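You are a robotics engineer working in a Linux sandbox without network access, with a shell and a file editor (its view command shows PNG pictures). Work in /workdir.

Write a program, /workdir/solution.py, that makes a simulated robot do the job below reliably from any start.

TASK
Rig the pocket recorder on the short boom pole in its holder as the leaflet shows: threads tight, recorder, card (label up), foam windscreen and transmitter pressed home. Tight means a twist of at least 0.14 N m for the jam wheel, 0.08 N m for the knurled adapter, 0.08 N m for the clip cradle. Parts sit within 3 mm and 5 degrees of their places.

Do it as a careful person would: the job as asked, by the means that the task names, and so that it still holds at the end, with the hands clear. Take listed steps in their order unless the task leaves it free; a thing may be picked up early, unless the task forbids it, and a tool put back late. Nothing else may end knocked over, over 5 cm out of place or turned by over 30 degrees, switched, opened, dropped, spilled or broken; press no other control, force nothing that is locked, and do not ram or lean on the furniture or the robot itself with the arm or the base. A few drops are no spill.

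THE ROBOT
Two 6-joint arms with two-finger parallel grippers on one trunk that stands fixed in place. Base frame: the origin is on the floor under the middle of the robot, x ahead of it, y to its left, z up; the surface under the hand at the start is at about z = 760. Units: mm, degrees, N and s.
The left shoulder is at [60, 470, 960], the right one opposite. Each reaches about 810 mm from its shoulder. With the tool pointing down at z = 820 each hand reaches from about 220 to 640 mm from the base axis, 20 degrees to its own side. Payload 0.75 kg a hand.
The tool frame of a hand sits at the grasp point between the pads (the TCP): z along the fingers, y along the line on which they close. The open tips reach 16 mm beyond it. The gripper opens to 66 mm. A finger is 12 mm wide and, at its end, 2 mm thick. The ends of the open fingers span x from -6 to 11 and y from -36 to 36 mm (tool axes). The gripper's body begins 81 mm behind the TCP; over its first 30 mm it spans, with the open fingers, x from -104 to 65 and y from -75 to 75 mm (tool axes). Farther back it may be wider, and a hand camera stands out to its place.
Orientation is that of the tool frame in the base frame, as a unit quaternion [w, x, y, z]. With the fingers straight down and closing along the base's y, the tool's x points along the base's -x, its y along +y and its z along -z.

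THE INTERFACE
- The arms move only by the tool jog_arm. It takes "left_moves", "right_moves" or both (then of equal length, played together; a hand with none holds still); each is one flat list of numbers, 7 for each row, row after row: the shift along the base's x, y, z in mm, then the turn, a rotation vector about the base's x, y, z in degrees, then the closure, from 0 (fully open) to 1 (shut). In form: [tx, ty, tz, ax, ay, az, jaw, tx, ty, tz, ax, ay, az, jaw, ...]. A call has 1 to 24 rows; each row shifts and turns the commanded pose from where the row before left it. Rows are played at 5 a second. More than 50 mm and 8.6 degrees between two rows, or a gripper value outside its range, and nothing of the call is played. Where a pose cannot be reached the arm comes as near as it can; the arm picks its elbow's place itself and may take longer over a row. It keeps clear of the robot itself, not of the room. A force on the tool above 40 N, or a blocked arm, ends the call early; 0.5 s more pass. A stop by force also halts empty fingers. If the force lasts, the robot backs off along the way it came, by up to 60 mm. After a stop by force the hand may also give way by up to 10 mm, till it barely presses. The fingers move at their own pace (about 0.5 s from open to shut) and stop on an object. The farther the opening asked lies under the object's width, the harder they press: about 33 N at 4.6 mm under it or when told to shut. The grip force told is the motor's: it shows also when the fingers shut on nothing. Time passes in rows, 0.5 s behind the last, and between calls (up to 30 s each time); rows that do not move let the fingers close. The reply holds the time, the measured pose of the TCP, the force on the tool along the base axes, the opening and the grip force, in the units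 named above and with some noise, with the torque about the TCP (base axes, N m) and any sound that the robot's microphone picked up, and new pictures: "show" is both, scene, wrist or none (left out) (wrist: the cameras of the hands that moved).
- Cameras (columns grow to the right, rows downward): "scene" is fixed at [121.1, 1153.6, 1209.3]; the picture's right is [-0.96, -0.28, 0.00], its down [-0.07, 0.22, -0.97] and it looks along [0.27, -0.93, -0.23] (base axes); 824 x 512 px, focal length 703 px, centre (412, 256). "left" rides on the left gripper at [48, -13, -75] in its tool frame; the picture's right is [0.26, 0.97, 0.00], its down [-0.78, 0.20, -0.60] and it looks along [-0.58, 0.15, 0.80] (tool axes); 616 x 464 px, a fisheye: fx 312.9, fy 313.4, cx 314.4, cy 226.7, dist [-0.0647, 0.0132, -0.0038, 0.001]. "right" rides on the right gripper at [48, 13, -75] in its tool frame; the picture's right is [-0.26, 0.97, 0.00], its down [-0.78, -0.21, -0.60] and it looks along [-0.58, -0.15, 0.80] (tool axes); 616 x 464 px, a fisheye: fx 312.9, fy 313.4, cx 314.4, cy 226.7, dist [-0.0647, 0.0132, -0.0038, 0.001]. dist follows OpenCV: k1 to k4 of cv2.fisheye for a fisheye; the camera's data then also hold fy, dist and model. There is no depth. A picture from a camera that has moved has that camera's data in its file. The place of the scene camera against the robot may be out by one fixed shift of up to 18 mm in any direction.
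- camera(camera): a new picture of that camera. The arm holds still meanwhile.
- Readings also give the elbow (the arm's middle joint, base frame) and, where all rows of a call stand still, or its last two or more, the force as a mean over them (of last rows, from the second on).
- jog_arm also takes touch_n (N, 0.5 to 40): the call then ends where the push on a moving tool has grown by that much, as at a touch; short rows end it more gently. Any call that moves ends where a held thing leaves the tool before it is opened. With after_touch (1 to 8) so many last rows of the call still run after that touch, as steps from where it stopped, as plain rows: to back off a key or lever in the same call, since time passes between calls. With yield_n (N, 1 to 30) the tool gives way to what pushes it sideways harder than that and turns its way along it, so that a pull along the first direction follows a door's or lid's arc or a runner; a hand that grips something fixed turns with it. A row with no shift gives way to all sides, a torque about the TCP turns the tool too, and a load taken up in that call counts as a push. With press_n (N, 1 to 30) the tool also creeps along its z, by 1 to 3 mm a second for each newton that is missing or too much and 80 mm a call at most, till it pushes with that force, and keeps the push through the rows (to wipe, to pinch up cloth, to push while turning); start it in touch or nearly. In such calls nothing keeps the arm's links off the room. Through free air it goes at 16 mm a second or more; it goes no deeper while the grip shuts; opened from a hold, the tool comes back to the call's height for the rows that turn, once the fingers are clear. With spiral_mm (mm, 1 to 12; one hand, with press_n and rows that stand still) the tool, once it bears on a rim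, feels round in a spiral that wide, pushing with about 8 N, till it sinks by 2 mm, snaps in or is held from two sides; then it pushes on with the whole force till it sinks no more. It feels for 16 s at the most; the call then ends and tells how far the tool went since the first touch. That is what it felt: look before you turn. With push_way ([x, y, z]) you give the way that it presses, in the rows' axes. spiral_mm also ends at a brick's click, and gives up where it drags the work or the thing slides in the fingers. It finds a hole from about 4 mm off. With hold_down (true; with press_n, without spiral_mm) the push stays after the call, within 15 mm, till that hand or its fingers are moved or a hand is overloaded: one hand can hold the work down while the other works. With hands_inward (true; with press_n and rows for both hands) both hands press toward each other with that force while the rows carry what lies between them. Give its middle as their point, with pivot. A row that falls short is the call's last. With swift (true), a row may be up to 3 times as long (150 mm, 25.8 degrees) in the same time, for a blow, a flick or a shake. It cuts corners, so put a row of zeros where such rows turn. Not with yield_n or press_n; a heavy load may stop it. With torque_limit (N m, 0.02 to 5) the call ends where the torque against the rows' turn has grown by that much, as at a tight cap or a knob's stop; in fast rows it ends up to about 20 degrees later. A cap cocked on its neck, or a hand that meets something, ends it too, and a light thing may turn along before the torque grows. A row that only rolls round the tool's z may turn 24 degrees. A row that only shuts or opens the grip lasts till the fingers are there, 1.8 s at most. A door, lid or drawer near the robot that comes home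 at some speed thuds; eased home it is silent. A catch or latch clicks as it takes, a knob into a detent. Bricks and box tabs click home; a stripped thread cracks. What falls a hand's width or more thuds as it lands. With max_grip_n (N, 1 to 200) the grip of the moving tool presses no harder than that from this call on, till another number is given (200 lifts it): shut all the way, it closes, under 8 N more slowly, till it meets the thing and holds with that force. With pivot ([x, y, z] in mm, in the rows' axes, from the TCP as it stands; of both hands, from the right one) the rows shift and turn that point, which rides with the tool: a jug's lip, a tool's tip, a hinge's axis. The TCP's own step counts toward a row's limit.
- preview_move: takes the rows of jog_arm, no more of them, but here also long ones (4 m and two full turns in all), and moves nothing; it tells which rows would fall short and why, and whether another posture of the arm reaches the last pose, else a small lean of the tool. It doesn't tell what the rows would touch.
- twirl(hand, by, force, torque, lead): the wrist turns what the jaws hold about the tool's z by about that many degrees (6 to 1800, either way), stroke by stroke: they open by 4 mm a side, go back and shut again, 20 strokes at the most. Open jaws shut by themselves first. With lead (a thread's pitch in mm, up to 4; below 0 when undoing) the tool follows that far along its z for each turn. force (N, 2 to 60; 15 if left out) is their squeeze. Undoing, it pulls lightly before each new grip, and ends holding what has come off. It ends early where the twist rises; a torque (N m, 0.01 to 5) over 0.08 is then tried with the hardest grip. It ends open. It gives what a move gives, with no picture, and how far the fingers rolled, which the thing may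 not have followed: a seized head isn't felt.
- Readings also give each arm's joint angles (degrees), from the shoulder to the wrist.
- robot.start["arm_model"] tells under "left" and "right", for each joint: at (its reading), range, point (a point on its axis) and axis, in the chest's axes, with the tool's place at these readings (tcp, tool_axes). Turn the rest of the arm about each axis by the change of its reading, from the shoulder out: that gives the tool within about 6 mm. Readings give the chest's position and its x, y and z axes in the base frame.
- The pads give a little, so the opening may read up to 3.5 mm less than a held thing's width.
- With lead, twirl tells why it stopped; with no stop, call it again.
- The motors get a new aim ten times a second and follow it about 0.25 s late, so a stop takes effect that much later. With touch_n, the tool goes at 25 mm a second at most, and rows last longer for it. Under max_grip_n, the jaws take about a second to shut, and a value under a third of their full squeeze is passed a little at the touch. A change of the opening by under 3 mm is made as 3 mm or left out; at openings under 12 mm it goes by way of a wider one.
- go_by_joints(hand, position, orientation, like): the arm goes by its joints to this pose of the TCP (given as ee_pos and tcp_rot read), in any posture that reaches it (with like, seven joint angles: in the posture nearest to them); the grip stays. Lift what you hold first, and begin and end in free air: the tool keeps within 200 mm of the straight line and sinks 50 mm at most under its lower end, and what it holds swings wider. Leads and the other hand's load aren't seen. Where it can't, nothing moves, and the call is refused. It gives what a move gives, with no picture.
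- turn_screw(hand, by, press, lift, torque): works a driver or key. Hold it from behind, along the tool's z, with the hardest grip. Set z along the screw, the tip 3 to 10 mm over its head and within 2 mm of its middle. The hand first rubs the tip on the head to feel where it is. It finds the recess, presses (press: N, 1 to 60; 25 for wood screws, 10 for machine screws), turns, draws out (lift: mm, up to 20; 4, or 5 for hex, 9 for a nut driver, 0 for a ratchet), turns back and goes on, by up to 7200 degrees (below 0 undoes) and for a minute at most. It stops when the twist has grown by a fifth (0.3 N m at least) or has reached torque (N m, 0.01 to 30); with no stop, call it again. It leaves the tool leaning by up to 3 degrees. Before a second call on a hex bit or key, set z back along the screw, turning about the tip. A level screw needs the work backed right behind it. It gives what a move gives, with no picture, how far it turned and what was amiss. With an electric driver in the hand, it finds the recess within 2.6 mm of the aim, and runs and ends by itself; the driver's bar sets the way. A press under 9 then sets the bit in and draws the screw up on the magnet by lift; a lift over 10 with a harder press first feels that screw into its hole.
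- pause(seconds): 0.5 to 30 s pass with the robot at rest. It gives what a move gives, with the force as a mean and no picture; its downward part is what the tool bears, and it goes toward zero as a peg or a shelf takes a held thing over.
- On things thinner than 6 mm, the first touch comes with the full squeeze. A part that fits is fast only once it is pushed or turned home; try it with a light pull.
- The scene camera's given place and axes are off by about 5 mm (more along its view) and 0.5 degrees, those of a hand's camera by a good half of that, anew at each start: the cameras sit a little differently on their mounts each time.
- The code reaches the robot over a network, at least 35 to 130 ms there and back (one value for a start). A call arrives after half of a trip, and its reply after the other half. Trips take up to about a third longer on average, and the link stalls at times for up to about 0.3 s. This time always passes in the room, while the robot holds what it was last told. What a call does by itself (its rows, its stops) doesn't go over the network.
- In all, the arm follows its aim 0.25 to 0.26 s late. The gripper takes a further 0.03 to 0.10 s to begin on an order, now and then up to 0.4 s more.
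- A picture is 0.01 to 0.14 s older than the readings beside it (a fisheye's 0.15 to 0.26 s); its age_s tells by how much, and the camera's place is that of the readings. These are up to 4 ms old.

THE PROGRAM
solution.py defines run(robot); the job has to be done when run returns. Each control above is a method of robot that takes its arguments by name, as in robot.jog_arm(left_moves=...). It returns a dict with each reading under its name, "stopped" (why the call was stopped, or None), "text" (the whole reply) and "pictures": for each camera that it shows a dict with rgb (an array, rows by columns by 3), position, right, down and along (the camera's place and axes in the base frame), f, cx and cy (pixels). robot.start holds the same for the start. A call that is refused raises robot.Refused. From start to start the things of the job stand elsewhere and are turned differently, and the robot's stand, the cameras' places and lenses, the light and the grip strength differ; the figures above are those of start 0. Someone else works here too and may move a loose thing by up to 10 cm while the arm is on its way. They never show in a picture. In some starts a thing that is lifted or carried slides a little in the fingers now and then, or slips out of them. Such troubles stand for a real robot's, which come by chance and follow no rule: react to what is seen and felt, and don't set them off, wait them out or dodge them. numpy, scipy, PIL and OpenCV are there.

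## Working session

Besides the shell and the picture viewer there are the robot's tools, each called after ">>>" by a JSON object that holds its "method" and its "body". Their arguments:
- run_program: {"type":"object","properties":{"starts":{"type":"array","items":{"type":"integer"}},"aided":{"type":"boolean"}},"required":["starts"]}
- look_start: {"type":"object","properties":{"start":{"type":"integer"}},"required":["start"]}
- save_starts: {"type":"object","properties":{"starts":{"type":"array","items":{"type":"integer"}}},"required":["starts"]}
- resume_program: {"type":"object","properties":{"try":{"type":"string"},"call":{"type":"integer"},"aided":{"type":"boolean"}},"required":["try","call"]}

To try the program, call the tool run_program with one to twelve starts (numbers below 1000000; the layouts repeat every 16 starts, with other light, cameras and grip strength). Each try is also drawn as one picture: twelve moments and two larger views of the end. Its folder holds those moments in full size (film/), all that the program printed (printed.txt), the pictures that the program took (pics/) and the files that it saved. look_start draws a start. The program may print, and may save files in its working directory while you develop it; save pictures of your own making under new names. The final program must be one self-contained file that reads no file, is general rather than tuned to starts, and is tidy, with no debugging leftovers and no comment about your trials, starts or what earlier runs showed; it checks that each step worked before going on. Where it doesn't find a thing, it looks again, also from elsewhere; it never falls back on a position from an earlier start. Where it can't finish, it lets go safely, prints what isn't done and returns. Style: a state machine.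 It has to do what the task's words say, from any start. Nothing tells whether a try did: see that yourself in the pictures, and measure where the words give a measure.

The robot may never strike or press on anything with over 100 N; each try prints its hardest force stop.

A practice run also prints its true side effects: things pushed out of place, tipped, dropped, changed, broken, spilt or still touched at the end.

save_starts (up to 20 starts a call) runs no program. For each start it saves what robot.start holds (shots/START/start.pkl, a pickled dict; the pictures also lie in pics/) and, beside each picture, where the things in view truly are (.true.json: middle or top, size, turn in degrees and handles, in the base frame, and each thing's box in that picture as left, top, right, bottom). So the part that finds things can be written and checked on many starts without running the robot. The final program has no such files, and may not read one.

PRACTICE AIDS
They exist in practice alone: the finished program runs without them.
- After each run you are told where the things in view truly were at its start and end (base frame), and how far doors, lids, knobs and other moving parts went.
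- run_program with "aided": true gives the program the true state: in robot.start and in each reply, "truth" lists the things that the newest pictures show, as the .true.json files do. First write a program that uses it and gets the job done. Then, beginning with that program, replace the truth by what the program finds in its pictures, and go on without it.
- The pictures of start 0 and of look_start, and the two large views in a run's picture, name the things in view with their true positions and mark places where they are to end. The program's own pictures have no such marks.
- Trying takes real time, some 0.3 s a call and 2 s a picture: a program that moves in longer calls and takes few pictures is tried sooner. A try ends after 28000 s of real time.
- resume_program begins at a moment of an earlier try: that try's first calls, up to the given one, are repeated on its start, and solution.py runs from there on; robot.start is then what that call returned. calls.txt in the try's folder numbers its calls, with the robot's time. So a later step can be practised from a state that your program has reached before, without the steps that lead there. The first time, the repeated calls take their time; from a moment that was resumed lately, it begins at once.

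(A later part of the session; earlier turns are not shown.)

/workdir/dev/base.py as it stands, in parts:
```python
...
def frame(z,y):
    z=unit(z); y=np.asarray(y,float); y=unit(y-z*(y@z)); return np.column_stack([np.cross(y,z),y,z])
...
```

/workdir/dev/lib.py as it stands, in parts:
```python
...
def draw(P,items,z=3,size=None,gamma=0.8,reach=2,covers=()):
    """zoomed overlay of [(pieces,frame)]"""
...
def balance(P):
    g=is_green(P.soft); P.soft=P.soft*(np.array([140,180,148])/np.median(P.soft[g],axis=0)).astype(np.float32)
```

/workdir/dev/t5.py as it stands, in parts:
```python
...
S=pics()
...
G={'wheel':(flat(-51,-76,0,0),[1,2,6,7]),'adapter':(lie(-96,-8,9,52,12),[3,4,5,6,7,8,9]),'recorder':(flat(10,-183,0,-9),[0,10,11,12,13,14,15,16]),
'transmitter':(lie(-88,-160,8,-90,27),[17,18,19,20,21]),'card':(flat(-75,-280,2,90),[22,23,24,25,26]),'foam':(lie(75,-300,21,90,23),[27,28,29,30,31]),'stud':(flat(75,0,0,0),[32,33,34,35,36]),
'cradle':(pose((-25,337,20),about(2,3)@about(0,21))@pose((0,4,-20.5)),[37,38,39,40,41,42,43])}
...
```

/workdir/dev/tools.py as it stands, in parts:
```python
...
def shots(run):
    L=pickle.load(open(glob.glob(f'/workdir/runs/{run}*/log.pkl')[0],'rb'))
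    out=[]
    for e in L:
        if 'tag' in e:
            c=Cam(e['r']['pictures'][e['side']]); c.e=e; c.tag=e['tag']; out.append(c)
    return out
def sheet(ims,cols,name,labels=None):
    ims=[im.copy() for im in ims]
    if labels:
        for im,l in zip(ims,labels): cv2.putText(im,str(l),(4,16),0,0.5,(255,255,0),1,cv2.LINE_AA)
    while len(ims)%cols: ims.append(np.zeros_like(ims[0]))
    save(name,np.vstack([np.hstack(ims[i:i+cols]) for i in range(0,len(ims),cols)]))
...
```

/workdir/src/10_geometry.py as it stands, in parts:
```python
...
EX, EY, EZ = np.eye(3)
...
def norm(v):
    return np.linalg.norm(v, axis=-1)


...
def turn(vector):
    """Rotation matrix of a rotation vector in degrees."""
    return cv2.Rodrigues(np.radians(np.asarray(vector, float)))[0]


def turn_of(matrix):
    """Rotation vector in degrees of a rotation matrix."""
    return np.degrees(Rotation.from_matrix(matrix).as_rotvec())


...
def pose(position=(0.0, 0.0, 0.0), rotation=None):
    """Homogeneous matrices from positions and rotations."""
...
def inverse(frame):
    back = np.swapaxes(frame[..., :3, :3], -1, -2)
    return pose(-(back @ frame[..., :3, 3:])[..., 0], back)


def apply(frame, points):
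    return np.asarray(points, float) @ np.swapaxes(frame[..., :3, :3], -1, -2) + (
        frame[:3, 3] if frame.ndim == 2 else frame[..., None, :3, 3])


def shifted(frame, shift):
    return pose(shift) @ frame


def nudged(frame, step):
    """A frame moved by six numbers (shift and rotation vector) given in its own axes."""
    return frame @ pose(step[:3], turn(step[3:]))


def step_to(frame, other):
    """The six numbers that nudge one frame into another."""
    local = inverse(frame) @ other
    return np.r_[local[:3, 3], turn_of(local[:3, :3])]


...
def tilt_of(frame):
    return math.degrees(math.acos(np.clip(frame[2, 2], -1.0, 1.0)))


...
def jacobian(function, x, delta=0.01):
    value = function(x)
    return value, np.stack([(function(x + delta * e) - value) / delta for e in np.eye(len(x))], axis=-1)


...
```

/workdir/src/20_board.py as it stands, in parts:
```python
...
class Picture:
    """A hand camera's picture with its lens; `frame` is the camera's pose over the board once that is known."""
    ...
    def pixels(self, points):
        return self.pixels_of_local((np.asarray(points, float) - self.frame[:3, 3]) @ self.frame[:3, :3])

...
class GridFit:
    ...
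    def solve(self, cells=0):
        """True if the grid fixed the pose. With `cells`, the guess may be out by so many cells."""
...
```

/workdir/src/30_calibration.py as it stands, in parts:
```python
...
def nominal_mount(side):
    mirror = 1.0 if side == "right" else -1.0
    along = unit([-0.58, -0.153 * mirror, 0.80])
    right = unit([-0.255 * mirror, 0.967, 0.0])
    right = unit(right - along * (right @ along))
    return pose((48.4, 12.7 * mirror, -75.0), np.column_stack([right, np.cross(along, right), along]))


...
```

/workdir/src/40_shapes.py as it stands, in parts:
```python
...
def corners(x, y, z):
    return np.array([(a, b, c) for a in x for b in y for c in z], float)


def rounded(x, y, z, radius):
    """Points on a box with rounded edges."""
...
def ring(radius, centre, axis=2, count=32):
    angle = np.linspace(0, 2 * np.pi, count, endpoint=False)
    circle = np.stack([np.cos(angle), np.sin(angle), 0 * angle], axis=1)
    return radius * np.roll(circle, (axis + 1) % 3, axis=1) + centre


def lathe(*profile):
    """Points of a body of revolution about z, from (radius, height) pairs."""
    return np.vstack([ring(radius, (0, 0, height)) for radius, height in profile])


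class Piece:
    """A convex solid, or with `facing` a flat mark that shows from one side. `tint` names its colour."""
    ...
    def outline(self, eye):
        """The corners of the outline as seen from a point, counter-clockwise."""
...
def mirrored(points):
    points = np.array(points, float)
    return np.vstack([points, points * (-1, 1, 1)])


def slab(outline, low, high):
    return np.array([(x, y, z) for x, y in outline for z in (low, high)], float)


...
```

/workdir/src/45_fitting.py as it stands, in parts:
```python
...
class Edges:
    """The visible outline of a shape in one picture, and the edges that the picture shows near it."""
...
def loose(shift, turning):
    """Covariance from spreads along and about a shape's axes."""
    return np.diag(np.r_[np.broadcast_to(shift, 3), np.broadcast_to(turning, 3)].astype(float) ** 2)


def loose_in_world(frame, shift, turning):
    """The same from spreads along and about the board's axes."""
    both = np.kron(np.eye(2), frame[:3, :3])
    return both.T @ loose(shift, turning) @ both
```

View /tmp/a.png

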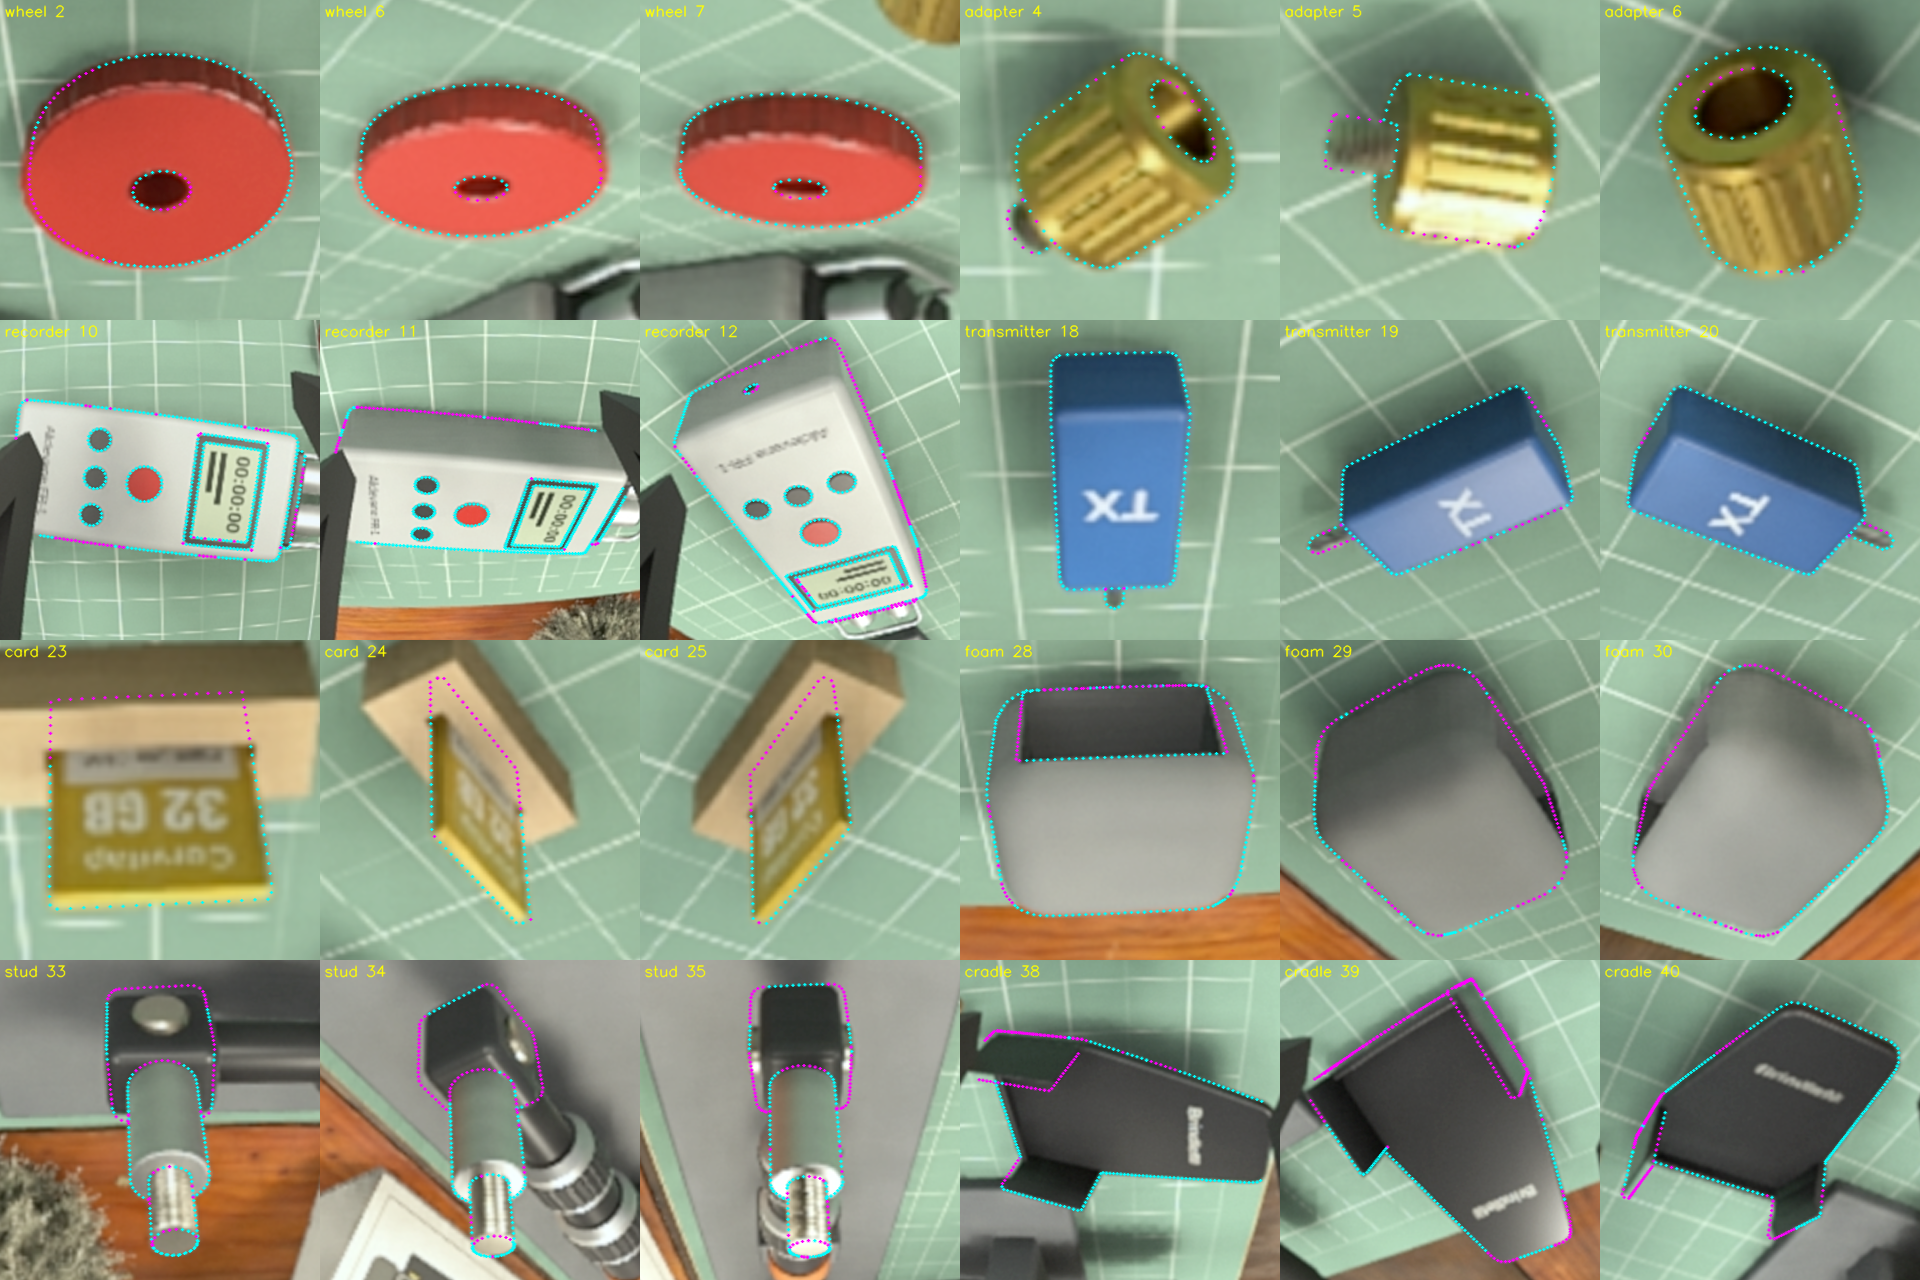

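```bash
cd /workdir/dev; cat > shapefit.py <<'E'
from lib import *
from scipy.optimize import least_squares
def poly(P,piece,frame):
    eye=apply(inverse(frame),P.frame[:3,3]); o=piece.outline(eye)
    if len(o)<3: return None
    s=np.roll(o,-1,0)-o; k=4 if len(o)<16 else 2
    return P.pixels(apply(frame,(o[:,None]+s[:,None]*np.linspace(0,1,k,endpoint=False)[:,None]).reshape(-1,3)))
def sdist(pts,pl):
    a=pl; d=np.roll(pl,-1,0)-pl; r=pts[:,None]-a; t=np.clip((r*d).sum(2)/((d*d).sum(1)+1e-9),0,1); e=r-t[...,None]*d
    i=norm(e).argmin(1); e=e[np.arange(len(pts)),i]; return norm(e)*np.sign(e[:,0]*d[i,1]-e[:,1]*d[i,0])
def shapefit(build,p0,groups,spread=3.0,psig=2.0,reaches=(5,3,2,2)):
    """groups: list of [frame, pictures]"""
    names=list(p0); x=np.r_[[p0[n] for n in names],np.zeros(6*len(groups))]; x0=x.copy(); n=len(names)
    sp=np.concatenate([np.broadcast_to(g[2] if len(g)>2 else spread,6) for g in groups])
    fr=lambda x,k:nudged(groups[k][0],x[n+6*k:n+6*k+6])
    for reach in reaches:
        pcs=build(**dict(zip(names,x))); obs=[]
        for k,g in enumerate(groups):
            for P in g[1]:
                pk=pcs(P) if callable(pcs) else pcs
                E=Edges(P,pk,fr(x,k),reach)
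                if E.count<5: continue
                pt=E.pixels+E.offset[:,None]*E.normals
                for o in np.unique(E.owners):
                    m=(E.owners==o)&(E.strength>0.2)
                    if m.any(): obs.append((k,P,o,pt[m],np.sqrt(E.strength[m])))
        def res(x):
            pcs=build(**dict(zip(names,x))); out=[]
            for k,P,o,pt,w in obs:
                pl=poly(P,(pcs(P) if callable(pcs) else pcs)[o],fr(x,k)); out.append(w*sdist(pt,pl) if pl is not None else 0*w)
            return np.r_[np.concatenate(out),(x-x0)[:n]/psig*.3,(x-x0)[n:]/sp*.3]
        for it in range(3):
            r,J=jacobian(res,x,0.05); w=1/(1+(r/(0.3*reach))**2); w[-len(x):]=1
            x=x-np.linalg.solve((J*w[:,None]).T@J,(J*w[:,None]).T@r)
    print({k:round(float(v),2) for k,v in zip(names,x)},'med',np.median(np.abs(r)).round(2))
    return build(**dict(zip(names,x))),[fr(x,k) for k in range(len(groups))]
E
cat > t6.py <<'E'
from t5 import *
from shapefit import shapefit
B={}
B['wheel']=(lambda r,h,c,hr:[Piece(lathe((r-c,0),(r,c),(r,h-c),(r-c,h)),'red'),Piece(ring(hr,(0,0,h)),'any',EZ)],dict(r=23.5,h=9.5,c=.8,hr=5))
B['adapter']=(lambda r,h,c,sr,t,hr:[Piece(lathe((r-c,0),(r,c),(r,h-c),(r-c,h)),'brass'),Piece(lathe((sr,h),(sr,t)),'steel'),Piece(ring(hr,(0,0,0)),'dark',-EZ)],dict(r=9,h=17,c=.8,sr=3.1,t=24,hr=5))
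B['foam']=(lambda w,h,l,r,mw,mh:[Piece(rounded((-w,w),(-h,h),(0,l),r),'pale'),Piece(corners((-mw,mw),(-mh,mh),(0,)),'dark',-EZ)],dict(w=29,h=21,l=46,r=10,mw=21.5,mh=13.5))
B['transmitter']=(lambda w,h,a,l,r,pr:[Piece(rounded((-w,w),(-h,h),(a,l),r),'blue'),Piece(lathe((0.8,0),(pr,1.5),(pr,a)),'steel')],dict(w=10,h=8,a=14,l=54,r=2,pr=1.75))
B['stud']=(lambda r,t,R,s,b,bw,bl,b0:[Piece(lathe((r,s),(r,t)),'any'),Piece(lathe((R,b),(R,s-.7),(R-.7,s)),'any'),Piece(ring(r-.1,(0,0,t)),'any',EZ),Piece(rounded((-bw,bw),(-bl,bl),(b0,b),3.5),'dark')],dict(r=4.6,t=101,R=8.5,s=85,b=55,bw=11,bl=13,b0=29))
B['cradle']=(lambda w,t,m,nw,n,th,wi,wh,lh,ny:[Piece(mirrored(slab([(w,t),(w,m),(nw+1.2,n-ny),(nw,n-1.2),(nw-3,n)],19.5-th,19.5)),'dark'),Piece(corners((wi,w),(t,m),(19.5-th,wh)),'dark'),Piece(corners((-wi,-w),(t,m),(19.5-th,wh)),'dark'),Piece(corners((-w,w),(t,t+2.5),(19.5-th,lh)),'dark')],dict(w=29.3,t=-50,m=-16,nw=15,n=45.5,th=4,wi=26.8,wh=39,lh=23,ny=4.5))
B['recorder']=(lambda w,l,h,r,bw,b0,b1,dw,d0,d1,rr,ry,rz,kr,kx,ky,kz,jz,mw,ml,mz:[Piece(rounded((-w,w),(-l,l),(0,h),r),'pale'),Piece(corners((-mw,mw),(l,ml),(30-mz,mz)),'dark'),Piece(corners((-bw,bw),(b0,b1),(h+.2,)),'dark',EZ),Piece(corners((-dw,dw),(d0,d1),(h+.3,)),'bright',EZ),Piece(ring(rr,(0,ry,rz)),'red',EZ)]+[Piece(ring(kr,(x,ky,kz)),'dark',EZ) for x in (-kx,0,kx)]+[Piece(ring(2.1,(0,-l,jz),axis=1),'dark',-EY)],dict(w=26,l=55,h=30,r=3.5,bw=21,b0=13.8,b1=41.4,dw=18,d0=16.3,d1=38.7,rr=6.5,ry=-3.7,rz=30.7,kr=4.1,kx=14,ky=-22,kz=30.5,jz=18,mw=20,ml=59,mz=27))
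ims=[];lab=[]
for n,(b,p) in B.items():
    g,idx=G[n]; sp=loose_in_world(g,(3,3,.05),(.05,.05,5)) if n!='cradle' else loose(3,3)
    g=Fit([S[i] for i in idx],SHAPES[n],g,sp).frame
    s={'wheel':[2,2,.02,.02,.02,.02],'stud':[2,2,.02,.02,.02,.02],'recorder':[2,2,.02,.02,.02,2],'cradle':3}.get(n,[2,.5,2,.1,2,.1])
    print(n,end=' '); pcs,(f,)=shapefit(b,p,[[g,[S[i] for i in idx],np.array(s)]]); print('   ',f[:3,3],turn_of(f[:3,:3]),tilt_of(f))
    if n in('foam','cradle','stud','wheel'):
        for i in idx[-3:]: ims.append(draw(S[i],[(pcs,f)],size=320)); lab.append(f'{n} {i}')
sheet(ims,6,'/tmp/a.png',lab)
E
python t6.py
```

```text
wheel {'r': 23.98, 'h': 9.25, 'c': 1.1, 'hr': 4.92} med 0.18
    [-51.23 -76.14   0.11] [ 0.01 -0.01  3.22] 0.013164166747078456
adapter {'r': 9.12, 'h': 16.56, 'c': 0.51, 'sr': 2.95, 't': 23.32, 'hr': 4.79} med 0.28
    [-104.38    0.47    9.06] [85.35 34.45 34.31] 90.20567452442877
foam {'w': 29.27, 'h': 21.87, 'l': 48.15, 'r': 12.36, 'mw': 20.32, 'mh': 11.52} med 0.22
    [  50.5  -301.3    20.77] [69.47 69.32 69.3 ] 90.13690832301137
transmitter {'w': 10.0, 'h': 8.26, 'a': 13.63, 'l': 53.71, 'r': 2.36, 'pr': 1.46} med 0.15
    [ -61.81 -160.62    8.11] [ 69.15 -69.41 -69.32] 89.99012115922896
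stud {'r': 4.87, 't': 101.41, 'R': 8.54, 's': 85.79, 'b': 56.45, 'bw': 10.51, 'bl': 13.66, 'b0': 28.35} med 0.26
    [75.4   0.16  0.05] [-0.01  0.03  0.65] 0.03495192546863989
cradle {'w': 29.18, 't': -49.62, 'm': -16.07, 'nw': 15.33, 'n': 45.56, 'th': 2.47, 'wi': 27.73, 'wh': 38.35, 'lh': 23.87, 'ny': 3.13} med 0.29
    [-26.1  347.9    2.31] [20.5   0.43  3.19] 20.499463344101756
recorder {'w': 25.94, 'l': 55.18, 'h': 30.23, 'r': 3.9, 'bw': 20.91, 'b0': 13.52, 'b1': 41.3, 'dw': 18.28, 'd0': 16.16, 'd1': 38.76, 'rr': 6.48, 'ry': -3.75, 'rz': 30.47, 'kr': 4.11, 'kx': 14.08, 'ky': -21.85, 'kz': 30.43, 'jz': 17.84, 'mw': 18.49, 'ml': 60.62, 'mz': 25.25} med 0.2
    [  10.44 -183.09    0.01] [-0.03  0.04 -9.12] 0.04559026309300946
```

View /tmp/a.png

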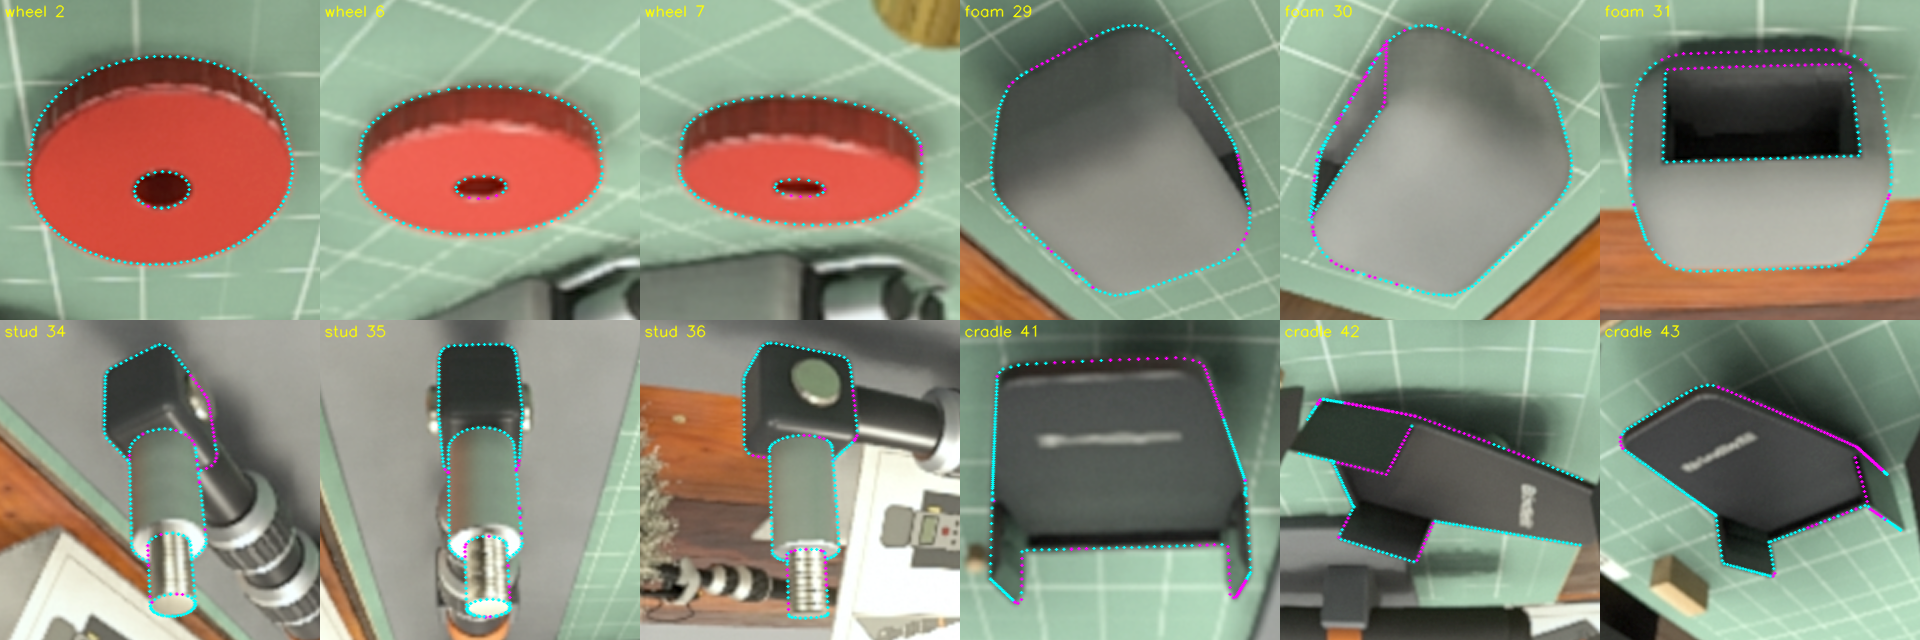

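```bash
cd /workdir/dev; cat > t7.py <<'E'
from lib import *
from shapefit import shapefit
import tools
S=[]
for c in tools.shots('005'):
    side=c.e['side']; P=Picture(c.e['r']['pictures'][side]); m=nominal_mount(side)
    d,r=((2.32,-2.61,5.93),(-.1,.31,.03)) if side=='right' else ((-1.29,-.39,-.32),(.03,.14,.04))
    P.frame=shifted(pose(m[:3,3]+d,turn(r)@m[:3,:3]),(0,0,200)); P.gap=c.e['gap']; balance(P); S.append(P)
def build(tz,x0,x1,tt,ax,ay,az,bx,by,cx,cy,cz,r,ry,rx,rz,ry0):
    FING=[np.array([(x0,0,tz),(x1,0,tz),(x0,tt,tz),(x1,tt,tz),(ax,ay,az),(bx,by,cz),(cx,cy,cz),(ax,26,az)]),
          np.vstack([ring(r,(rx,y,rz),axis=1,count=16) for y in (ry0,ry)])]
    cache={}
    def f(P):
        if P.gap not in cache: cache[P.gap]=[Piece((p+(0,P.gap/2,0))*(1,s,1),'dark') for s in (-1,1) for p in FING]
        return cache[P.gap]
    return f
p=dict(tz=16,x0=-4.5,x1=5.5,tt=1.5,ax=-19,ay=7.5,az=-58,bx=21,by=5,cx=19,cy=21,cz=-38,r=8,ry=25,rx=17,rz=-48,ry0=7)
g=[[pose((0,0,200)),[S[i] for i in idx],np.array([.3,.3,.3,.1,.1,.1])] for idx in ((0,1,2,3,4),(7,8,9,10,11))]
f,fr=shapefit(build,p,g,psig=5,reaches=(14,10,7,5,3,2))
for k in (0,1): print(step_to(g[k][0],fr[k]))
sheet([draw(S[i],[(f(S[i]),fr[i//7])],size=640) for i in (0,3,6,7,10,13)],3,'/tmp/a.png')
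E
python t7.py
```

```text
{'tz': 14.75, 'x0': -0.77, 'x1': 8.84, 'tt': 1.84, 'ax': -27.22, 'ay': 7.54, 'az': -57.59, 'bx': 21.0, 'by': 5.0, 'cx': 19.18, 'cy': 25.02, 'cz': -37.01, 'r': 8.31, 'ry': 26.51, 'rx': 19.62, 'rz': -49.83, 'ry0': 5.72} med 0.18
[ 0.24  0.55 -0.4  -0.06  0.08  0.19]
[-0.23  0.14  0.41 -0.05  0.03  0.24]
```

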